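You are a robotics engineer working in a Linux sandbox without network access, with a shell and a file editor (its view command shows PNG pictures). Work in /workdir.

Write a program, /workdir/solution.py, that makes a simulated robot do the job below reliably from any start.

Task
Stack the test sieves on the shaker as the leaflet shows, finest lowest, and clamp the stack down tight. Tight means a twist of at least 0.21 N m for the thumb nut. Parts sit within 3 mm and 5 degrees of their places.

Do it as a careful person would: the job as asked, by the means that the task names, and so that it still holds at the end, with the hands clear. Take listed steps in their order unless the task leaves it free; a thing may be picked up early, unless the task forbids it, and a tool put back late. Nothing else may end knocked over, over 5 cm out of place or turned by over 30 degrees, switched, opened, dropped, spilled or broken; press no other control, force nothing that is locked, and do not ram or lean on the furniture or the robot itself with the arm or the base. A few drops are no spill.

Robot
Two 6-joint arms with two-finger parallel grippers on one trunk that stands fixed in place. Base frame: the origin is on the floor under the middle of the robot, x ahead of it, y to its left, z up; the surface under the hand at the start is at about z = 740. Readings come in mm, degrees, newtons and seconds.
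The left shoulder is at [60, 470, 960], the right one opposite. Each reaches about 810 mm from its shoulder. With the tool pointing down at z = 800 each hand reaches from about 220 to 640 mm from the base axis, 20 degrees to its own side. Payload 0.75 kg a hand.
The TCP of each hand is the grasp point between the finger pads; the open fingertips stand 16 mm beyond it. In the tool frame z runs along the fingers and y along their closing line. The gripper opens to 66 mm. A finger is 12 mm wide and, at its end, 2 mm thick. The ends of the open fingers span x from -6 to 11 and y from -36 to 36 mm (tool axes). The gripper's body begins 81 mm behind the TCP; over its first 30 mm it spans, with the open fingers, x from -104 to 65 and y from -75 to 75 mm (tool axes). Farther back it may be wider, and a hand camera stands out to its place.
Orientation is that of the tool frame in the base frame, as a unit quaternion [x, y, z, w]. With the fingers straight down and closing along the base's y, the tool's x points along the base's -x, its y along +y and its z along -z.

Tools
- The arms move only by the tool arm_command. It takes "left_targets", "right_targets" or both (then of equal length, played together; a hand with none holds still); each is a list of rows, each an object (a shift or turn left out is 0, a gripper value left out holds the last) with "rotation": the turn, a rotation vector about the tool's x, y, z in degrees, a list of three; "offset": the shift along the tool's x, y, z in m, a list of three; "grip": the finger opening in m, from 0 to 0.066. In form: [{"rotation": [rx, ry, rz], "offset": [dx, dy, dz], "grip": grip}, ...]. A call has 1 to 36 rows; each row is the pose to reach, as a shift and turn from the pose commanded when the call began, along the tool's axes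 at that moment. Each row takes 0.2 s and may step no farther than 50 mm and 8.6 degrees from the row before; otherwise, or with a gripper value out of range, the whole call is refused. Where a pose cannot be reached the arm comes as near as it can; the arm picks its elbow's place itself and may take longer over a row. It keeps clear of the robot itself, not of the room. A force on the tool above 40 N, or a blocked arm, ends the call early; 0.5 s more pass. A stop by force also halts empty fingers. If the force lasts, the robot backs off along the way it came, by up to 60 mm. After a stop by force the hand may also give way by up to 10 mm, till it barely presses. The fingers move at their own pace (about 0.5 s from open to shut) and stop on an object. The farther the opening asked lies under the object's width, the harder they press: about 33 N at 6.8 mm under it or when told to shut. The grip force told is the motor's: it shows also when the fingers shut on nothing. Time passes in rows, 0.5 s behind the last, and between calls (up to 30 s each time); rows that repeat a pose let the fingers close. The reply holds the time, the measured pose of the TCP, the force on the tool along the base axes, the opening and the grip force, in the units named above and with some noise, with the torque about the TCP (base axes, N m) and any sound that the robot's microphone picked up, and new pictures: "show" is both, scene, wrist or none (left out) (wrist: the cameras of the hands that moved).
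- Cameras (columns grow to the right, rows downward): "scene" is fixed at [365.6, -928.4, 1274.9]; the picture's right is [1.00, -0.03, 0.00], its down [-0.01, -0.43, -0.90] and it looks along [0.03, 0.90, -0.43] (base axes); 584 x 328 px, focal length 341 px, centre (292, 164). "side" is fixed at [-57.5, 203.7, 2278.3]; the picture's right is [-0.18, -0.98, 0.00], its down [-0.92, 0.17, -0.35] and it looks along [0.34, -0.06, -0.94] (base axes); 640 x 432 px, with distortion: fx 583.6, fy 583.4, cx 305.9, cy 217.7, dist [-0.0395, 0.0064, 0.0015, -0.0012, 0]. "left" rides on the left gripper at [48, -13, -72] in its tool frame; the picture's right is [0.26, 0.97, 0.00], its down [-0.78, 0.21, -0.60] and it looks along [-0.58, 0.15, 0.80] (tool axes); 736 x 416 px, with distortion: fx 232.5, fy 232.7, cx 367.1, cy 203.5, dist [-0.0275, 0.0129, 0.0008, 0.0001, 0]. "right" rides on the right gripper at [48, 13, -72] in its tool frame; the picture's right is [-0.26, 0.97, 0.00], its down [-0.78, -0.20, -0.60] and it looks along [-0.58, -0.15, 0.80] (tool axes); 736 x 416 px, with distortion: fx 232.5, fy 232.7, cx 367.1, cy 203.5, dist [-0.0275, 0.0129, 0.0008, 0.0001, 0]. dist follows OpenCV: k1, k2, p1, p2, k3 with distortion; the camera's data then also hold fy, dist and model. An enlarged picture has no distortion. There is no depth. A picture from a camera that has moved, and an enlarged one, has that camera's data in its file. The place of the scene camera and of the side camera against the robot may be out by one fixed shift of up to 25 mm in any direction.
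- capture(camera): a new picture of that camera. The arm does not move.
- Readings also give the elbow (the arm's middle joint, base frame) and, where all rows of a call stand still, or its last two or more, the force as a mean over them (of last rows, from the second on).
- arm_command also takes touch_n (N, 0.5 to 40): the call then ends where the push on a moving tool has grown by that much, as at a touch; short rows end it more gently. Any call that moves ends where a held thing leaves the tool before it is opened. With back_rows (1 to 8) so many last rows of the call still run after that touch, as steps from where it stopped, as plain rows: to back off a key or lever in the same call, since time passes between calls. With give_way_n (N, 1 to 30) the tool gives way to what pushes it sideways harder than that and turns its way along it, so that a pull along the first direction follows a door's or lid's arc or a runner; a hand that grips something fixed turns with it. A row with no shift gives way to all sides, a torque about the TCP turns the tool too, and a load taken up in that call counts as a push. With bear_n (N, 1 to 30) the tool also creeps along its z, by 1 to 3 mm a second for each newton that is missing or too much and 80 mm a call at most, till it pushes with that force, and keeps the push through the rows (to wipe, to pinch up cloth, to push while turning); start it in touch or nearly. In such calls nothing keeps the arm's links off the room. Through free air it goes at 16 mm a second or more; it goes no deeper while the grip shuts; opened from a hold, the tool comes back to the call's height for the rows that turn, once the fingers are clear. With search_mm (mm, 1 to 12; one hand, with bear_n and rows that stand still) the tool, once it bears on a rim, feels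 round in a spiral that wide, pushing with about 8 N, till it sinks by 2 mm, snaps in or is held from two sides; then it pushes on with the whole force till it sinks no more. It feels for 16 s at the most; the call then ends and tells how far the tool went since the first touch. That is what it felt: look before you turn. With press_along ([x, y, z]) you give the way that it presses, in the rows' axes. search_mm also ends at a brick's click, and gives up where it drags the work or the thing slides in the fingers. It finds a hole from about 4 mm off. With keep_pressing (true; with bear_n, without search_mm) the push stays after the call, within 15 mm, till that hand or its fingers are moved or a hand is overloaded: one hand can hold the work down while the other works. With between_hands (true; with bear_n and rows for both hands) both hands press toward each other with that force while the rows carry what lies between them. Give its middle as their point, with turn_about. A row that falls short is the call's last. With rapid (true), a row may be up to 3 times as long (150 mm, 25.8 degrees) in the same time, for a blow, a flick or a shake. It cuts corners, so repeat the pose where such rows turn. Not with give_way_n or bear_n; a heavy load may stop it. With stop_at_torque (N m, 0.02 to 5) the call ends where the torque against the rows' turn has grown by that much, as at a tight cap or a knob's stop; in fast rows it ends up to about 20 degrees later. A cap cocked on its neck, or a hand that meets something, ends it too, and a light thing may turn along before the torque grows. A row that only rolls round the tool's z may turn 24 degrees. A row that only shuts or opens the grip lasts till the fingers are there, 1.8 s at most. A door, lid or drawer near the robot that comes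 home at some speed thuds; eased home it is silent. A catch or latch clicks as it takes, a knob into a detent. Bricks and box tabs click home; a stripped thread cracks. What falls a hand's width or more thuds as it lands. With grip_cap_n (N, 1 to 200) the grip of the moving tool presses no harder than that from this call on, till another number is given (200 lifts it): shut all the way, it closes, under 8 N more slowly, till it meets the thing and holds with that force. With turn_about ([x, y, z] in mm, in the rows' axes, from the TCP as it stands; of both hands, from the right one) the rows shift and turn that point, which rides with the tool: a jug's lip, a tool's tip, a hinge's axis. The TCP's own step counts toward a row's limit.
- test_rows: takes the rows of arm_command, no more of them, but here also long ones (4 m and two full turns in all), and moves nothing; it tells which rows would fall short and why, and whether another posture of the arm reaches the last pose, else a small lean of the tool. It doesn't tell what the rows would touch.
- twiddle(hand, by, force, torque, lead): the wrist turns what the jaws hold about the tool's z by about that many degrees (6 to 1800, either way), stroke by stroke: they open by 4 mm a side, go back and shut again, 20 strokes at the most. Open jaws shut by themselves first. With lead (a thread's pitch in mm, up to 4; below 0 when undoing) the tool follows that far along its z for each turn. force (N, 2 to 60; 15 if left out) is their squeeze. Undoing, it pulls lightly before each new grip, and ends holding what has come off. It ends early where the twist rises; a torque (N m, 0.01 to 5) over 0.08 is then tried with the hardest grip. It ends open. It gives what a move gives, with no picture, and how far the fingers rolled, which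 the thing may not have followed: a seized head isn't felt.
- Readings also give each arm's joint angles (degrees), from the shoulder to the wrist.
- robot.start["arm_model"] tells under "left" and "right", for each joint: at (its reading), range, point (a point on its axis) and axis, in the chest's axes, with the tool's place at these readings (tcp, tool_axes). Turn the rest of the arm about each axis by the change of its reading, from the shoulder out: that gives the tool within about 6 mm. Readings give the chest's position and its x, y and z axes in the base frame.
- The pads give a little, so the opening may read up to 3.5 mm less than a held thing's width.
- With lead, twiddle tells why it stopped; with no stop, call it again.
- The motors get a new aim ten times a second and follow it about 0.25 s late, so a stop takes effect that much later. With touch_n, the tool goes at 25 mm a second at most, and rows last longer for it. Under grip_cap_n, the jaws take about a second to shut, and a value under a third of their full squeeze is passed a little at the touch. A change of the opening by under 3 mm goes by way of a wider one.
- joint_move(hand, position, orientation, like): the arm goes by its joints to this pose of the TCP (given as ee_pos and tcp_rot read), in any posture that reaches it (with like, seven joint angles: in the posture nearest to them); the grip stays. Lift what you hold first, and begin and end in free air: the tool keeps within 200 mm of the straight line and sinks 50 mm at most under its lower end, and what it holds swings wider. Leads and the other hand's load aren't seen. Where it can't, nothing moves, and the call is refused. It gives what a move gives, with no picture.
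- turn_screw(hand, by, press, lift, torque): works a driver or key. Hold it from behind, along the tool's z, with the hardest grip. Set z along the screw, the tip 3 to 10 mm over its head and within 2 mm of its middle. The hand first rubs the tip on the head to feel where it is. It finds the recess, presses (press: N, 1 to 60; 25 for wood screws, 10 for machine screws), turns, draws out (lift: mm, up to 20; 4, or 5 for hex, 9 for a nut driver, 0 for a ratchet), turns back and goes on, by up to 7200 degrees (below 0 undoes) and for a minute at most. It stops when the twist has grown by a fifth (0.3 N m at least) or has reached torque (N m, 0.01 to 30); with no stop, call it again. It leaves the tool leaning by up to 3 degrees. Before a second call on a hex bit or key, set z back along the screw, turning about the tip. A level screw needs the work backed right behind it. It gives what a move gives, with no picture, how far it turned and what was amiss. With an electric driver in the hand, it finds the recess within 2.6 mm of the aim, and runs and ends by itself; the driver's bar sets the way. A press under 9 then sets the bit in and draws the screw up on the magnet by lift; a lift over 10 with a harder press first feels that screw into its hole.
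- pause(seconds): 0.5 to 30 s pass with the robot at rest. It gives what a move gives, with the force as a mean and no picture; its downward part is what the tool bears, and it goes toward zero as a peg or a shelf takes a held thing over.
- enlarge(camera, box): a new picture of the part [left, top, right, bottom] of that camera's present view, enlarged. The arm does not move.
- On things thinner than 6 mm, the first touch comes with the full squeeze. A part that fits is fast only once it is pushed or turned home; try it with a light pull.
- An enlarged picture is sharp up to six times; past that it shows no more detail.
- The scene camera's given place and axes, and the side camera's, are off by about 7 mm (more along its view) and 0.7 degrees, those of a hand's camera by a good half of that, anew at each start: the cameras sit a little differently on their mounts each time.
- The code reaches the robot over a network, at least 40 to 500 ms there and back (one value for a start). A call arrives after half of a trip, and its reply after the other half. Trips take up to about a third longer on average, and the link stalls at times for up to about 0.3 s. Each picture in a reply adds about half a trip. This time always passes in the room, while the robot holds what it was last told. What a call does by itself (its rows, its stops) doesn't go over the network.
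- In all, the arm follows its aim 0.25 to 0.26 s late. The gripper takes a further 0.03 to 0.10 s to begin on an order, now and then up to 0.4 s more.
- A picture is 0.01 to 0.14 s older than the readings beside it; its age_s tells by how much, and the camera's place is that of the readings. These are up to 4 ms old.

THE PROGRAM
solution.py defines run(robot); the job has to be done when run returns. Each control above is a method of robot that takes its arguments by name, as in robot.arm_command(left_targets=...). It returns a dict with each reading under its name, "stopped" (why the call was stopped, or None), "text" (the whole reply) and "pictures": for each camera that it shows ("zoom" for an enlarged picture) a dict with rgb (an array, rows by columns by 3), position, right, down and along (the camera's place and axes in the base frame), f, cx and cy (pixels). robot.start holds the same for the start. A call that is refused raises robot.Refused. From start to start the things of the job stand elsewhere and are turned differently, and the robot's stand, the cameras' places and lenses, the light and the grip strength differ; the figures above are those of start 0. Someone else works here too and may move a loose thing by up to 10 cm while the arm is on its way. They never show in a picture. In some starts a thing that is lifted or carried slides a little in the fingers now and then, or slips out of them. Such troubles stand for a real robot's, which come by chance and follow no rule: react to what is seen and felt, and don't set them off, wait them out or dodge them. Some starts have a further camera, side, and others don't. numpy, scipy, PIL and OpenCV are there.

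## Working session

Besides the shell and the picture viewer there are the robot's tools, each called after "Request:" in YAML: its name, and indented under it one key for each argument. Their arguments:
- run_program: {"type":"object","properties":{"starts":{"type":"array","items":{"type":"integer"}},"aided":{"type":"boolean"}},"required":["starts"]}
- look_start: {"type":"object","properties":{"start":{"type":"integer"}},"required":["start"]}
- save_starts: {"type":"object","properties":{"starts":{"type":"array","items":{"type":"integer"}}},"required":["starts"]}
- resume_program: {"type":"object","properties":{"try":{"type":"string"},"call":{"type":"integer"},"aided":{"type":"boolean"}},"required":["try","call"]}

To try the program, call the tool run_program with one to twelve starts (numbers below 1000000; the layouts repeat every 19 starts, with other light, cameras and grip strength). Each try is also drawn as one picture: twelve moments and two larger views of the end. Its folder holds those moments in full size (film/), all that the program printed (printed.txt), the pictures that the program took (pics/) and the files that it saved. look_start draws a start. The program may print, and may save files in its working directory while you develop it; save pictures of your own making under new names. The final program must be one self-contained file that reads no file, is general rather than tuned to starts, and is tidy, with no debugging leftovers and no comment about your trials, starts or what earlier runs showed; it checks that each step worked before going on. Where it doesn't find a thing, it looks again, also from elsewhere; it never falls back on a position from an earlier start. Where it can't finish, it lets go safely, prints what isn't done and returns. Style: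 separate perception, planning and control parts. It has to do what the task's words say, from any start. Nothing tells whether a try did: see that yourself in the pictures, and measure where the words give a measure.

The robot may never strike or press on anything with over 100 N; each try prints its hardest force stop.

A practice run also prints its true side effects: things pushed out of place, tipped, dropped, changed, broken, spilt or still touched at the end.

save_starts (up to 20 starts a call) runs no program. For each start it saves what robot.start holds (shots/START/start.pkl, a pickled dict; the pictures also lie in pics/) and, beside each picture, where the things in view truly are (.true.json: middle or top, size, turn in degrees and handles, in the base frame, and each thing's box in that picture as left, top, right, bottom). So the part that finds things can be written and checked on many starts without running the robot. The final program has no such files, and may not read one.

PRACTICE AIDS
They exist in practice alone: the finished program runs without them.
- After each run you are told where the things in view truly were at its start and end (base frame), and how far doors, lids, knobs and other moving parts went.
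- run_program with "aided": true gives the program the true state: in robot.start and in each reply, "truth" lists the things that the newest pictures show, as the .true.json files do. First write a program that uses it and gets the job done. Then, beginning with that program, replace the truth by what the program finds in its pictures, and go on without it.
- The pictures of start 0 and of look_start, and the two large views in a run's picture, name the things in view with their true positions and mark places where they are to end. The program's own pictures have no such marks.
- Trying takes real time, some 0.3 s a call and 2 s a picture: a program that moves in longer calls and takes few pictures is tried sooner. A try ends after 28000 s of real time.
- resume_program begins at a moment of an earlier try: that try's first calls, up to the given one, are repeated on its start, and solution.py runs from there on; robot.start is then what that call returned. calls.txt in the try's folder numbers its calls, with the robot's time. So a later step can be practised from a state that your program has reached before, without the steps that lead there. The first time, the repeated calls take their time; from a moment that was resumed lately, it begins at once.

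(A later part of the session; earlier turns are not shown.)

```bash
cd /workdir && ls -la . src dev tmp | head -100 && wc -l src/*.py && cat src/a_base.py src/b_models.py
```

```text
.:
total 68
drwxr-xr-x  9 agent agent  4096 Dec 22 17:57 .
drwxr-xr-x 22 root  root   4096 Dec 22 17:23 ..
drwxr-xr-x  2 agent agent  4096 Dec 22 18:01 dev
drwxr-xr-x  2 agent agent  4096 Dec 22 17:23 pics
drwxr-xr-x 19 agent agent  4096 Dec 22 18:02 runs
drwxr-xr-x 21 agent agent  4096 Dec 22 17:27 shots
-rw-r--r--  1 agent agent 29451 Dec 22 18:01 solution.py
drwxr-xr-x  2 agent agent  4096 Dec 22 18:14 src
drwxr-xr-x  3 agent agent  4096 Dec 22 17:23 start0
drwxr-xr-x  2 agent agent  4096 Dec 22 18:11 tmp

dev:
total 56
drwxr-xr-x 2 agent agent 4096 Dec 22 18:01 .
drwxr-xr-x 9 agent agent 4096 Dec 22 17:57 ..
-rw-r--r-- 1 agent agent 2070 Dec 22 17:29 base.py
-rw-r--r-- 1 agent agent  356 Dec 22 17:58 build.py
-rw-r--r-- 1 agent agent  900 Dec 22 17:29 e1.py
-rw-r--r-- 1 agent agent 1503 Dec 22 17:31 e2.py
-rw-r--r-- 1 agent agent 2415 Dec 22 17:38 e3.py
-rw-r--r-- 1 agent agent  667 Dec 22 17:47 e4.py
-rw-r--r-- 1 agent agent 1117 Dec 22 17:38 kin0.py
-rw-r--r-- 1 agent agent 1557 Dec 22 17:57 lib.py
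-rw-r--r-- 1 agent agent 6214 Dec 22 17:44 off.py
-rw-r--r-- 1 agent agent 1584 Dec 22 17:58 x1.py
-rw-r--r-- 1 agent agent  900 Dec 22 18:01 x2.py

src:
total 76
drwxr-xr-x 2 agent agent  4096 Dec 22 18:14 .
drwxr-xr-x 9 agent agent  4096 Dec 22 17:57 ..
-rw-r--r-- 1 agent agent  3237 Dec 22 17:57 a_base.py
-rw-r--r-- 1 agent agent 10014 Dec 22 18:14 b_models.py
-rw-r--r-- 1 agent agent  6567 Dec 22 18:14 c_belief.py
-rw-r--r-- 1 agent agent  7673 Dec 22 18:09 d_vision.py
-rw-r--r-- 1 agent agent 12248 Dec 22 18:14 e_scene.py
-rw-r--r-- 1 agent agent 13269 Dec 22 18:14 f_plan.py
-rw-r--r-- 1 agent agent  6489 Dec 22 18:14 g_control.py

tmp:
total 177212
drwxr-xr-x 2 agent agent     4096 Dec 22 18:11 .
drwxr-xr-x 9 agent agent     4096 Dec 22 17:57 ..
-rw-r--r-- 1 agent agent 77519472 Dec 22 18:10 M.pkl
-rw-r--r-- 1 agent agent      457 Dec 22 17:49 X.pkl
-rw-r--r-- 1 agent agent   697097 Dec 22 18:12 a.png
-rw-r--r-- 1 agent agent   657936 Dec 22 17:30 b.png
-rw-r--r-- 1 agent agent     2223 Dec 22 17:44 c1.py
-rw-r--r-- 1 agent agent     2330 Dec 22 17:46 c2.py
-rw-r--r-- 1 agent agent 44795554 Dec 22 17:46 cal0.pkl
-rw-r--r-- 1 agent agent 44795554 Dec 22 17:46 cal16.pkl
-rw-r--r-- 1 agent agent     1631 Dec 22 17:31 camerr.py
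-rw-r--r-- 1 agent agent     2139 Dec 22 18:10 dims.py
-rw-r--r-- 1 agent agent      619 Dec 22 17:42 f1.py
-rw-r--r-- 1 agent agent     1496 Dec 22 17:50 f2.py
-rw-r--r-- 1 agent agent     1861 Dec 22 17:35 g1.py
-rw-r--r-- 1 agent agent      545 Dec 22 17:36 g2.py
-rw-r--r-- 1 agent agent     3645 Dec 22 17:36 g3.py
-rw-r--r-- 1 agent agent     1715 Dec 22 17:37 g4.py
-rw-r--r-- 1 agent agent     3010 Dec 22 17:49 g5.py
-rw-r--r-- 1 agent agent      577 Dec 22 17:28 grid.py
-rw-r--r-- 1 agent agent      406 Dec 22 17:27 lay.py
-rw-r--r-- 1 agent agent  2379158 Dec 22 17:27 m_scene0.png
-rw-r--r-- 1 agent agent  2365685 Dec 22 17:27 m_scene1.png
-rw-r--r-- 1 agent agent   274999 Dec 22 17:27 m_scene2.png
-rw-r--r-- 1 agent agent  3321696 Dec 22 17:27 m_side0.png
-rw-r--r-- 1 agent agent  3315165 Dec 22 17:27 m_side1.png
-rw-r--r-- 1 agent agent   369896 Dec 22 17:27 m_side2.png
-rw-r--r-- 1 agent agent      788 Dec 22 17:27 mont.py
-rw-r--r-- 1 agent agent     3346 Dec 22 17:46 o0
-rw-r--r-- 1 agent agent      992 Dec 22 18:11 o1
-rw-r--r-- 1 agent agent     3265 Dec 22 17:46 o16
-rw-r--r-- 1 agent agent      873 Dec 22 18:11 o2
-rw-r--r-- 1 agent agent      649 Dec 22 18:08 q.py
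-rw-r--r-- 1 agent agent   375474 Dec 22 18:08 rows19.pkl
-rw-r--r-- 1 agent agent   367675 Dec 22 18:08 rows24.pkl
-rw-r--r-- 1 agent agent     1338 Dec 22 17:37 shakers.pkl
-rw-r--r-- 1 agent agent      543 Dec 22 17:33 showlog.py
-rw-r--r-- 1 agent agent     1329 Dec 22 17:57 t1.py
-rw-r--r-- 1 agent agent     1435 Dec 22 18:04 t2.py
-rw-r--r-- 1 agent agent      936 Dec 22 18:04 t3.py
-rw-r--r-- 1 agent agent     1293 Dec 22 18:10 t4.py
-rw-r--r-- 1 agent agent     1090 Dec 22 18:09 t5.py
-rw-r--r-- 1 agent agent     1612 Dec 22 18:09 t6.py
-rw-r--r-- 1 agent agent      665 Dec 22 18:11 t7.py
-rw-r--r-- 1 agent agent     2030 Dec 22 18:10 truth0.json
-rw-r--r-- 1 agent agent     1974 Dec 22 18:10 truth1.json
-rw-r--r-- 1 agent agent     1977 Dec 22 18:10 truth10.json
-rw-r--r-- 1 agent agent     2000 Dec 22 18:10 truth11.json
-rw-r--r-- 1 agent agent     2001 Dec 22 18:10 truth12.json
-rw-r--r-- 1 agent agent     2028 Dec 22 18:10 truth13.json
-rw-r--r-- 1 agent agent     2025 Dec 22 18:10 truth14.json
-rw-r--r-- 1 agent agent     2031 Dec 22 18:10 truth15.json
-rw-r--r-- 1 agent agent     2028 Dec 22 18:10 truth16.json
-rw-r--r-- 1 agent agent     1999 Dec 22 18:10 truth17.json
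-rw-r--r-- 1 agent agent     2027 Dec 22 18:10 truth18.json
-rw-r--r-- 1 agent agent     2024 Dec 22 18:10 truth2.json
-rw-r--r-- 1 agent agent     2028 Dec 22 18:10 truth3.json
  117 src/a_base.py
  214 src/b_models.py
  136 src/c_belief.py
  153 src/d_vision.py
  218 src/e_scene.py
  245 src/f_plan.py
  123 src/g_control.py
 1206 total
"""Stacks the test sieves on the shaker and clamps the stack down.

Parts: geometry, models, perception, planning, control and the job itself.
Lengths are in mm, angles in radians, poses are 4 x 4 matrices. A part's frame
lies in the middle of its top face, with z up.
"""
import itertools
import math

import cv2
import numpy as np
from numpy.linalg import inv, norm
from scipy.ndimage import gaussian_filter1d, maximum_filter
from scipy.optimize import linear_sum_assignment
from scipy.spatial.transform import Rotation

DEG = math.pi / 180
TABLE_Z = 740.0
HANDS = ("left", "right")


class Trouble(Exception):
    """A step did not work out and may be tried again."""


# ---------------------------------------------------------------- geometry

def shift(x=0.0, y=0.0, z=0.0):
    pose = np.eye(4)
    pose[:3, 3] = x, y, z
    return pose


def turn_y(angle):
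    c, s = math.cos(angle), math.sin(angle)
    return np.array([[c, 0, s, 0], [0, 1, 0, 0], [-s, 0, c, 0], [0, 0, 0, 1.0]])


def turn_z(angle):
    c, s = math.cos(angle), math.sin(angle)
    return np.array([[c, -s, 0, 0], [s, c, 0, 0], [0, 0, 1, 0], [0, 0, 0, 1.0]])


def to_pose(step):
    """The pose given by a shift and a rotation vector."""
    pose = shift(*step[:3])
    pose[:3, :3] = cv2.Rodrigues(np.array(step[3:], float))[0]
    return pose


def to_step(pose):
    return np.r_[pose[:3, 3], Rotation.from_matrix(pose[:3, :3]).as_rotvec()]


def carry(pose, points):
    return points @ pose[:3, :3].T + pose[:3, 3]


def adjoint(pose):
    """Takes a small motion in the axes of pose to the axes that pose is given in."""
    out = np.zeros((6, 6))
    out[:3, :3] = out[3:, 3:] = pose[:3, :3]
    out[:3, 3:] = np.cross(pose[:3, 3], pose[:3, :3].T).T
    return out


def blend(a, b, share):
    return a @ to_pose(share * to_step(inv(a) @ b))


def wrap(angle, period=2 * math.pi):
    return (angle + period / 2) % period - period / 2


def heading(pose):
    return math.atan2(pose[1, 0], pose[0, 0])


def tilt(pose):
    return math.acos(np.clip(pose[2, 2], -1, 1))


def upright(x, y, z, yaw=0.0):
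    return shift(x, y, z) @ turn_z(yaw)


def tool_down(yaw, lean=0.0):
    """Fingers down. The camera is on the side opposite to yaw; lean lowers that side."""
    return turn_z(yaw) @ turn_y(math.pi - lean)


# Convex solids are arrays of planes: outward normal and offset.

def block(low, high):
    return np.r_[np.c_[np.eye(3), -np.array(high, float)], np.c_[-np.eye(3), low]]


def prism(radius, low, high, y=0.0, sides=20):
    a = np.arange(sides) * 2 * math.pi / sides
    walls = np.c_[np.cos(a), np.sin(a), 0 * a, -radius * math.cos(math.pi / sides) - y * np.sin(a)]
    return np.r_[walls, [[0, 0, 1, -high], [0, 0, -1, low]]]


def distance_to(solid, points):
    return (points @ solid[:, :3].T + solid[:, 3]).max(1)


def hidden_by(solid, points, eye, margin):
    """Which points the solid, grown by margin, hides from the eye."""
    a = points @ solid[:, :3].T + solid[:, 3] - margin
    b = solid[:, :3] @ eye + solid[:, 3] - margin
    t = a / np.where(abs(a - b) < 1e-9, 1e-9, a - b)
    enter = np.where(a > 0, np.where(b > 0, 2, t), 0).max(1)
    leave = np.where((a <= 0) & (b > 0), t, 1).min(1)
    return enter < leave


# ------------------------------------------------------------------ models
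# An edge is an array of rows: a point and the edge's direction there. A part's shape gives its
# edges and solids, the angle after which it looks the same (period, 0 if round), how far a fit of
# it is trusted (doubt), how it is gripped, and how deep it sinks into its seat (entry).

def circle(radius, z, count, x=0.0, y=0.0):
    a = (np.arange(count) + 0.5) * 2 * math.pi / count
    c, s = np.cos(a), np.sin(a)
    return np.c_[x + radius * c, y + radius * s, z + 0 * a, -s, c, 0 * a]


def line(a, b, count):
    a, b = np.array(a, float), np.array(b, float)
    share = (np.arange(count)[:, None] + 0.5) / count
    return np.c_[a + share * (b - a), np.tile((b - a) / norm(b - a), (count, 1))]


def outline(half_x, half_y, z, spacing):
    corners = [(half_x, half_y, z), (-half_x, half_y, z), (-half_x, -half_y, z), (half_x, -half_y, z)]
    return np.vstack([line(corners[i - 1], corners[i], max(3, int(math.dist(corners[i - 1], corners[i]) / spacing)))
                      for i in range(4)])


def facing(edge, eye):
    """The part of an anticlockwise edge whose wall faces the eye."""
    sight = eye - edge[:, :3]
    return edge[sight[:, 0] * edge[:, 4] - sight[:, 1] * edge[:, 3] > 0.05 * norm(sight, axis=1)]


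def seen_into(edge, eye, radius):
    """The part of a sunken edge that shows through the round opening at z = 0."""
    share = -edge[:, 2:3] / (eye[2] - edge[:, 2:3])
    return edge[norm(edge[:, :2] + share * (eye[:2] - edge[:, :2]), axis=1) < radius]


def not_behind(solids, edge, eye):
    for solid in solids:
        edge = edge[~hidden_by(solid, edge[:, :3], eye, -0.5)]
    return edge


def flanks(radius, low, high, count, eye, y=0.0):
    """The two outlines of an upright cylinder."""
    reach = math.hypot(eye[0], eye[1] - y)
    if reach < radius + 0.25 * abs(eye[2] - high):
        return np.zeros((0, 6))
    a = math.atan2(eye[1] - y, eye[0]) + np.array([-1, 1]) * math.acos(radius / reach)
    return np.vstack([line((u, v, low), (u, v, high), count)
                      for u, v in zip(radius * np.cos(a), y + radius * np.sin(a))])


def chamfered(radius, size, count, eye, outward=1):
    """The top edge of a wall, outside (1) or inside (-1), where its chamfer shows."""
    low, high = circle(radius, -size, count), circle(radius - outward * size, 0, count)
    normal = np.c_[outward * low[:, :2] / radius, np.ones(count)]
    return np.where((((eye - low[:, :3]) * normal).sum(1) > 0)[:, None], low, high)


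class Sieve:
    radius, bore, pitch, height = 38.5, 36.0, 18.0, 24.0
    floor, label = (32.8, -16.0), 22 * DEG
    period, doubt = 0.0, 0.15
    solids = [prism(radius, -pitch, 0)]
    stencil = np.r_[circle(radius, 0, 120), circle(bore, 0, 120)]
    pinch, width, opening, entry = (37.25, 0, -6.0), 2.5, 20.0, 6.0
    twists, leans = (-math.pi / 2, math.pi / 2), (0, 7, 14, 21, 28, 35, -10, -20)

    def edges(self, eye):
        return np.vstack([chamfered(self.radius, 0.45, 64, eye), chamfered(self.bore, 0.45, 64, eye, -1),
                          seen_into(circle(*self.floor, 40), eye, self.bore - 0.7),
                          facing(circle(self.radius, -self.pitch, 48), eye),
                          flanks(self.radius, -self.pitch + 2, -2, 4, eye)])


class Pan(Sieve):
    floor = (35.9, -15.2)


class Cover:
    radius, knob, pitch, height = 38.5, 12.0, 21.0, 27.0
    disc, top = -18.0, 0.0
    period, doubt = 0.0, 0.2
    solids = [prism(radius, -pitch, disc), prism(knob, disc, 0)]
    stencil = np.r_[circle(radius, disc, 240)]
    pinch, width, opening, entry = (0, 0, -8.0), 24.0, 44.0, 6.0
    twists, leans = (0,), (0, 8, 16, 24, 30, 36)

    def edges(self, eye):
        return np.vstack([not_behind(self.solids[1:], circle(self.radius, self.disc, 72), eye), circle(self.knob, self.top, 36),
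                          facing(circle(self.radius, -self.pitch, 48), eye),
                          facing(circle(self.knob, self.disc, 24), eye),
                          flanks(self.knob, self.disc + 1, -1, 7, eye)])


class Yoke:
    radius, half_width, height, span, hole = 95.0, 12.0, 14.0, 78.0, 4.9
    period, doubt = math.pi, 0.2
    solids = [block((-radius, -half_width, -height), (radius, half_width, 0))]
    stencil = np.r_[outline(radius, half_width, 0, 3), outline(radius, half_width, 0, 0.7)[:34],
                    -outline(radius, half_width, 0, 0.7)[:34]]
    pinch, width, opening, entry = (0, 0, -5.5), 24.0, 44.0, 26.0
    twists, leans = (0,), (0, 8, 16, 24, 30, 35, 40)

    def edges(self, eye):
        return np.vstack([outline(self.radius, self.half_width, 0, 3.5),
                          facing(outline(self.radius, self.half_width, -self.height, 6), eye),
                          circle(self.hole, 0, 16, self.span), circle(self.hole, 0, 16, -self.span)])


class Nut:
    radius, height, hole = 16.0, 18.0, 4.2
    period, doubt = 0.0, 0.2
    solids = [prism(radius - 0.5, -height, 0)]
    stencil = np.r_[circle(radius - 0.5, 0, 60), circle(hole, 0, 16)]
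    pinch, width, opening, entry = (0, 0, -7.0), 32.0, 50.0, 0.0
    twists, leans = (0,), (0, 8, 16, 24, 30, 35, 40)

    def edges(self, eye):
        return np.vstack([chamfered(self.radius - 0.4, 0.9, 48, eye), circle(self.hole, 0, 24),
                          facing(circle(self.radius - 0.4, 0.9 - self.height, 36), eye),
                          flanks(self.radius - 0.1, 2 - self.height, -2, 8, eye)])


class Shaker:
    """Its frame lies in the middle of the deck."""
    radius, height, deck = 110.0, 45.5, (49.5, 94.6)
    ri, ro = 36.0, 40.0
    ring, span, post, shoulder, stud, tip = 6.5, 78.0, 7.5, 172.0, 4.0, 198.0
    period, doubt = math.pi, 0.25
    solids = [block((-72, -107, -height), (72, 107, -2)),
              prism(post, 0, shoulder, span, 10), prism(post, 0, shoulder, -span, 10),
              prism(stud, shoulder, tip, span, 10), prism(stud, shoulder, tip, -span, 10)]
    stencil = np.r_[outline(*deck, 0, 3), circle(36, ring, 60), circle(40, ring, 60)]

    def edges(self, eye):
        flat = np.r_[outline(*self.deck, 0, 7), circle(self.ri, self.ring, 32), circle(self.ro, self.ring, 32)]
        found = [not_behind(self.solids[1:], flat, eye)]
        for y in (-self.span, self.span):
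            found += [flanks(self.post, 6, self.shoulder - 2, 22, eye, y), circle(self.post - 0.2, self.shoulder, 14, 0, y),
                      flanks(self.stud - 0.3, self.shoulder + 4, self.tip - 2, 6, eye, y)]
        return np.vstack(found)


class Fingers:
    """The two fingers in the tool frame."""
    tip, near, far, thickness = 14.0, 8.2, -1.7, 2.09
    middle = (near + far) / 2
    period, doubt = 2 * math.pi, 0.1

    def __init__(self, opening):
        self.half = opening / 2 - 0.08
        self.solids = []
        for side in (-1, 1):
            planes = np.array([[0, 0, 1, -self.tip], [0, 0, -1, -81], [0, -side, 0, self.half],
                               [0, side, 0.47, -self.half - self.thickness - 0.47 * self.tip],
                               [1, 0, 0.23, -self.near - 0.23 * self.tip], [-1, 0, 0.38, self.far - 0.38 * self.tip]])
            self.solids.append(planes / norm(planes[:, :3], axis=1)[:, None])

    def edges(self, eye):
        found = []
        for side in (-1, 1):
            near, far = np.array([[self.near, side * self.half, self.tip], [self.far, side * self.half, self.tip]])
            ridge = near + (0, side * self.thickness, 0)
            outer, inner = np.array([[0.203, side * 0.442, -1], [-0.351, side * 0.099, -1]])
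            found += [line(near - (1, 0, 0), far + (1, 0, 0), 8), line(ridge + 1.5 * outer, ridge + 38 * outer, 20),
                      line(far + 1.5 * inner, far + 42 * inner, 20)]
        return np.vstack(found)


class Chain:
    """Kinematics of one arm: waist, shoulder, elbow, forearm roll, wrist pitch and hand roll."""
    LOW = np.array([-120, -80, 12, -100, 12, -171]) * DEG
    HIGH = np.array([120, 79, 150, 100, 124, 171]) * DEG
    SIGN = np.array([-1, 1, 1, -1, 1, -1])

    def __init__(self, model, chest):
        points = np.array(model["point"])
        self.shoulder = points[1] + chest
        self.upper, self.fore = math.dist(points[1], points[3]), math.dist(points[3], points[5])
        self.hand = math.dist(points[5], model["tcp"])

    def frames(self, q):
        """The frame behind each joint, and the tool's."""
        out = [shift(*self.shoulder) @ turn_z(-q[0])]
        for link in (turn_y(q[1]), shift(z=self.upper) @ turn_y(q[2]), shift(z=self.fore) @ turn_z(-q[3]),
                     turn_y(q[4]), turn_z(-q[5]), shift(z=self.hand)):
            out.append(out[-1] @ link)
        return np.array(out)

    def tool(self, q):
        return self.frames(q)[-1]

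    def twists(self, frames):
        """How each joint moves the tool, one column a joint."""
        axes = frames[range(6), :3, [2, 1, 1, 2, 1, 2]] * self.SIGN[:, None]
        return np.c_[np.cross(frames[:6, :3, 3], axes), axes].T

    def joints(self, pose):
        """The elbow-up posture for a pose; out of reach, the arm is stretched toward it."""
        x, y, z = pose[:3, 3] - self.hand * pose[:3, 2] - self.shoulder
        cosine = (x * x + y * y + z * z - self.upper ** 2 - self.fore ** 2) / (2 * self.upper * self.fore)
        elbow = math.acos(max(-1, min(1, cosine)))
        waist = -math.atan2(y, x)
        shoulder = math.atan2(math.hypot(x, y), z) - math.atan2(self.fore * math.sin(elbow),
                                                                self.upper + self.fore * math.cos(elbow))
        r = (turn_z(-waist) @ turn_y(shoulder + elbow))[:3, :3].T @ pose[:3, :3]
        return np.array([waist, shoulder, elbow, -math.atan2(r[1, 2], r[0, 2]),
                         math.acos(max(-1, min(1, r[2, 2]))), -math.atan2(r[2, 1], -r[2, 0])])

    def room(self, q):
        """The angle left to the nearest limit."""
        return min((q - self.LOW).min(), (self.HIGH - q).min())
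```

```bash
cd /workdir && cat src/c_belief.py src/d_vision.py
```

```text
# -------------------------------------------------------------- perception

class Body:
    """A thing on the table (holder None, pose in the base frame) or in a hand (pose in its tool frame)."""

    def __init__(self, name, shape, slot):
        self.name, self.shape, self.slot = name, shape, slot
        self.pose = self.holder = None
        self.placed = self.label_known = False
        self.quality = 0.0


class Belief:
    """One Kalman filter over the poses of all things and the errors of both arms.

    An arm's true pose differs from its readings by an offset, a scale and a sag of the joints, by
    the place of its base, and by a drift that is only the same at nearby poses.
    """
    OFFSET, SCALE, SAG, BASE, DRIFT, MOUNT = (slice(6 * i, 6 * i + 6) for i in range(6))
    SPREAD = np.r_[np.array([1.5, 1.5, 1.5, 3, 3, 3]) * DEG, [0.008] * 6, np.array([0, 1, 1, 1, 1, 0]) * 0.4 * DEG / 300,
                   [6, 6, 6], [0.5 * DEG] * 3, [0.8] * 3, [0.22 * DEG] * 3, [3, 3, 5], [0.6 * DEG] * 3]
    MID_POSTURE = np.array([0, 40, 70, 0, 70, 0]) * DEG

    def __init__(self, chains, mounts, shapes):
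        self.chains, self.mounts = chains, mounts
        size = len(self.SPREAD)
        self.slots = {hand: np.arange(size) + size * i for i, hand in enumerate(HANDS)}
        self.errors = {hand: np.zeros(size) for hand in HANDS}
        self.postures = {}
        self.bodies = {name: Body(name, shape, np.arange(6) + 2 * size + 6 * i)
                       for i, (name, shape) in enumerate(shapes.items())}
        self.cov = np.diag(np.r_[self.SPREAD, self.SPREAD, np.zeros(6 * len(shapes))] ** 2)

    def known(self):
        return [body for body in self.bodies.values() if body.pose is not None]

    def _tool(self, hand, q):
        chain, error = self.chains[hand], self.errors[hand]
        frames = chain.frames(q)
        twists = chain.twists(frames)
        lever = twists[2] + np.cross(twists[3:].T, carry(frames[-1], np.array([0, 0, -110.0])))[:, 2]
        away = q - self.MID_POSTURE
        about = shift(*chain.shoulder)
        pose = (about @ to_pose(error[self.BASE]) @ inv(about)
                @ chain.tool(q + error[self.OFFSET] + error[self.SCALE] * away + error[self.SAG] * lever))
        return pose @ to_pose(error[self.DRIFT]), np.c_[twists, twists * away, twists * lever,
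                                                        adjoint(about), adjoint(pose), np.zeros((6, 6))]

    def tool(self, hand, q=None):
        """Where the tool truly is, now or in the posture q."""
        return self._tool(hand, self.postures[hand] if q is None else q)[0]

    def mount(self, hand):
        return self.mounts[hand] @ to_pose(self.errors[hand][self.MOUNT])

    def camera(self, hand):
        return self.tool(hand) @ self.mount(hand)

    def place(self, body):
        return body.pose if body.holder is None else self.tool(body.holder) @ body.pose

    def posture_for(self, hand, goal, rounds=4):
        """The posture to be read when the tool truly is at goal."""
        chain, read = self.chains[hand], goal
        for _ in range(rounds):
            q = chain.joints(read)
            read = chain.tool(q) @ inv(self.tool(hand, q)) @ goal
        return chain.joints(read)

    def moved(self, hand, q):
        if hand in self.postures:
            step = to_step(inv(self.chains[hand].tool(self.postures[hand])) @ self.chains[hand].tool(q))
            keep = math.exp(-norm(step[:3]) / 200 - norm(step[3:]) / (45 * DEG))
            rows = self.slots[hand][self.DRIFT]
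            self.errors[hand][self.DRIFT] *= keep
            self.cov[rows] *= keep
            self.cov[:, rows] *= keep
            self.cov[rows, rows] += (1 - keep ** 2) * self.SPREAD[self.DRIFT] ** 2
        self.postures[hand] = q

    def assume(self, body, pose, spread, holder=None):
        """Forgets what was known of a body's pose.

        The spread, in mm and degrees along its axes, is relative to the holder or else to the shaker.
        """
        body.pose, body.holder = pose, holder
        self.cov[body.slot] = self.cov[:, body.slot] = 0
        shaker = self.bodies["shaker"]
        if holder is None and body is not shaker:
            follow = adjoint(inv(pose) @ shaker.pose)
            self.cov[body.slot] = follow @ self.cov[shaker.slot]
            self.cov[:, body.slot] = self.cov[:, shaker.slot] @ follow.T
        self.loosen(body, spread)

    def loosen(self, body, spread):
        self.cov[body.slot, body.slot] += (np.array(spread) * [1, 1, 1, DEG, DEG, DEG]) ** 2

    def respin(self, body, angle):
        """Turns the frame of a round body about its axis."""
        body.pose = body.pose @ turn_z(angle)
        change = adjoint(turn_z(-angle))
        self.cov[body.slot] = change @ self.cov[body.slot]
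        self.cov[:, body.slot] = self.cov[:, body.slot] @ change.T

    def sight(self, hand, body):
        """A body's pose in a hand's camera, and how it depends on the state."""
        tool, by_arm = self._tool(hand, self.postures[hand])
        camera, place = tool @ self.mount(hand), self.place(body)
        motion = np.zeros((6, len(self.cov)))
        motion[:, self.slots[hand]] -= by_arm
        motion[:, self.slots[hand][self.MOUNT]] -= adjoint(camera)
        if body.holder:
            motion[:, self.slots[body.holder]] += self._tool(body.holder, self.postures[body.holder])[1]
        if body.slot is not None:
            motion[:, body.slot] += adjoint(place)
        return inv(camera) @ place, adjoint(inv(place)) @ motion

    def absorb(self, hand, body, match):
        """Updates the state with a match of the body's edges in that hand's picture."""
        doubt = np.diag((body.shape.doubt * np.array([1, 1, 1, DEG, DEG, DEG])) ** 2)
        soften = inv(4 * np.eye(6) + match.information @ doubt)
        information, pull = soften @ match.information, soften @ match.pull
        total = np.zeros(len(self.cov))
        for _ in range(3):
            pose, motion = self.sight(hand, body)
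            gain = self.cov @ motion.T @ inv(np.eye(6) + information @ motion @ self.cov @ motion.T)
            change = gain @ (pull - information @ (to_step(inv(match.pose) @ pose) - motion @ total)) - total
            total += change
            for side in HANDS:
                self.errors[side] += change[self.slots[side]]
            for other in self.known():
                other.pose = other.pose @ to_pose(change[other.slot])
        self.cov -= gain @ information @ motion @ self.cov
        self.cov = (self.cov + self.cov.T) / 2


class View:
    """A picture from a hand's camera. Points are given in the camera's frame."""

    def __init__(self, hand, picture, opening):
        self.hand, self.rgb, self.opening = hand, np.asarray(picture["rgb"]), opening
        self.size = np.array(self.rgb.shape[1::-1])
        self.focal = np.array([picture["f"], picture.get("fy", picture["f"])])
        self.centre = np.array([picture["cx"], picture["cy"]]) - 0.5
        self.dist = picture.get("dist", np.zeros(5))
        self.tone = 16 * np.sqrt(self.rgb.astype(np.float32) + 8)
        self.fields = {}

    def project(self, points):
        flat = np.clip(points[..., :2] / np.maximum(points[..., 2:], 1e-3), -3, 3)
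        x, y = flat[..., 0], flat[..., 1]
        k1, k2, p1, p2, k3 = self.dist
        r = x * x + y * y
        scale = 1 + r * (k1 + r * (k2 + r * k3))
        return self.centre + self.focal * np.stack([x * scale + 2 * p1 * x * y + p2 * (r + 2 * x * x),
                                                    y * scale + 2 * p2 * x * y + p1 * (r + 2 * y * y)], -1)

    def contains(self, points, border=4):
        pixels = self.project(points)
        return ((pixels > border) & (pixels < self.size - 1 - border)).all(-1) & (points[..., 2] > 10)

    def field(self, blur):
        if blur not in self.fields:
            self.fields[blur] = cv2.GaussianBlur(edge_field(self.tone), (0, 0), blur)
        return self.fields[blur]

    def nearest_edges(self, pixels, normals, spread):
        """For each pixel, the offset along its normal to the likeliest edge, and that edge's weight."""
        width = int(2.5 * spread) + 1
        across = pixels[:, None] + np.arange(-width - 4, width + 5)[:, None] * normals[:, None]
        along = (normals[:, ::-1] * (1, -1))[:, None]
        profile = sum(sample(self.tone, across + k * along) for k in range(-2, 3)) / 5
        slope = norm(gaussian_filter1d(profile, 0.9, axis=1, order=1), axis=-1)[:, 3:-3]
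        before, here, after = slope[:, :-2], slope[:, 1:-1], slope[:, 2:]
        peak = (here >= before) & (here > after) & (here > 1.2)
        offset = np.arange(-width, width + 1) + peak * (before - after) / (2 * np.minimum(before - 2 * here + after, -1e-6))
        weight = peak * here / (here + 4) * np.exp(-0.5 * (offset / spread) ** 2)
        best = np.arange(len(pixels)), weight.argmax(1)
        return offset[best], weight[best]


def sample(image, pixels):
    return cv2.remap(image, pixels.astype(np.float32), None, cv2.INTER_LINEAR, borderMode=cv2.BORDER_REPLICATE)


def edge_field(tone):
    """Edge strength, from 0 to 1, as a vector at twice the angle of the edge's normal."""
    smooth = cv2.GaussianBlur(tone, (0, 0), 0.8)
    gx, gy = cv2.Sobel(smooth, -1, 1, 0) / 8, cv2.Sobel(smooth, -1, 0, 1) / 8
    field = np.dstack([(gx * gx - gy * gy).sum(2), (2 * gx * gy).sum(2)])
    slope = np.sqrt(norm(field, axis=2, keepdims=True))
    return field / (slope * (slope + 5) + 1e-6)


def doubled(normals):
    return np.c_[normals[:, 0] ** 2 - normals[:, 1] ** 2, 2 * normals[:, 0] * normals[:, 1]]


class Match:
    """A shape laid over a picture, and moved until its edges lie on the picture's."""
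    DRAWS = np.random.default_rng(0).standard_normal((4000, 6))

    def __init__(self, view, shape, expected, cov, screens):
        self.view, self.shape, self.screens = view, shape, screens
        self.expected, self.cov = expected, cov + np.diag([1e-4] * 3 + [1e-8] * 3)
        self.pose, self.score, self.support, self.share = expected, -np.inf, 0.0, 0.0
        self.information, self.pull = np.zeros((6, 6)), np.zeros(6)
        edges = self._visible(expected)
        if len(edges) < 12:
            return
        best = self._search(expected, edges, None)
        for _ in range(3):
            if best[2] > 0.97:
                break
            again = self._search(best[0], edges, 5.0)
            if again[1] < best[1] + 0.01:
                break
            best = again
        self.pose = best[0]
        edges = self._visible(self.pose)
        if len(edges) >= 12:
            self.pose, self.score, self.support, self.information, self.pull = self._refine(self.pose, edges, (1.5, 1.2, 1.2))

    def _visible(self, pose):
        edges = self.shape.edges(inv(pose)[:3, 3])
        points = carry(pose, edges[:, :3])
        shown = self.view.contains(points)
        shown[shown] = unscreened(points[shown], self.screens)
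        self.share = shown.mean()
        return edges[shown]

    def _linearise(self, pose, edges):
        """Pixels, edge normals, and the pixels' motion with the pose."""
        points = carry(pose, edges[:, :3])
        pixels = self.view.project(points)
        by_shift = np.stack([self.view.project(points + 0.01 * axis) - pixels for axis in pose[:3, :3].T], -1) / 0.01
        motion = np.concatenate([by_shift, np.cross(edges[:, None, :3], by_shift)], -1)
        if not self.shape.period:
            motion[..., 5] = 0
        normals = (by_shift @ edges[:, 3:, None])[:, ::-1, 0] * (1, -1)
        return pixels, normals / (norm(normals, axis=1, keepdims=True) + 1e-9), motion

    def _search(self, pose, edges, within):
        """Draws poses round this one, at most some pixels away, and refines those that best fit the blurred edges."""
        pixels, normals, motion = self._linearise(pose, edges[::1 + len(edges) // 110])
        metric = np.einsum("nij,nik->jk", motion, motion) / len(pixels)
        cov = inv(inv(self.cov) + metric / within ** 2 * 2) if within else self.cov
        spread = math.sqrt(np.trace(metric @ cov) / 2)
        draws = self.DRAWS[:int(min(4000, 300 + 200 * spread))]
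        steps = 1.2 * draws @ np.linalg.cholesky(cov).T
        moves = np.einsum("nij,mj->mni", motion, steps)
        blur = float(np.clip(round(spread / 5), 1, 6))
        fits = (sample(self.view.field(blur), pixels + moves) * doubled(normals)).sum(2).mean(1)
        fits *= np.exp(-0.008 * (draws ** 2).sum(1))
        starts = [pose]
        for _ in range(int(min(6, 2 * spread))):
            best = fits.argmax()
            starts.append(pose @ to_pose(steps[best]))
            fits[norm(moves - moves[best], axis=2).mean(1) < 1.5 * blur] = -np.inf
        spreads = np.linspace(1 + 1.3 * blur, 1.2, 4)
        return max((self._refine(start, edges, spreads) for start in starts), key=lambda result: result[1])

    def _refine(self, pose, edges, spreads):
        prior = inv(self.cov)
        for spread in spreads:
            pixels, normals, motion = self._linearise(pose, edges)
            rows = np.einsum("ni,nij->nj", normals, motion)
            offsets, weights = self.view.nearest_edges(pixels, normals, spread)
            away, step = to_step(inv(self.expected) @ pose), np.zeros(6)
            for _ in range(3):
                trust = weights / (1 + ((offsets - rows @ step) / max(0.6, spread / 2.5)) ** 2)
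                information, pull = rows.T @ (rows * trust[:, None]), rows.T @ (trust * offsets)
                step = np.linalg.solve(information + prior, pull - prior @ away)
            pose = pose @ to_pose(step)
        self.surprise = (away + step) @ prior @ (away + step)
        score = weights.mean() - 0.002 * self.surprise
        return pose, score, (weights > 0.2).mean(), information, pull - information @ step


def unscreened(points, screens):
    """Which points no screen hides. A screen: solids, their frame's view of the camera, and a margin."""
    free = np.ones(len(points), bool)
    for solids, camera, margin in screens:
        local = carry(camera, points)
        for solid in solids:
            free &= ~hidden_by(solid, local, camera[:3, 3], margin)
    return free
```

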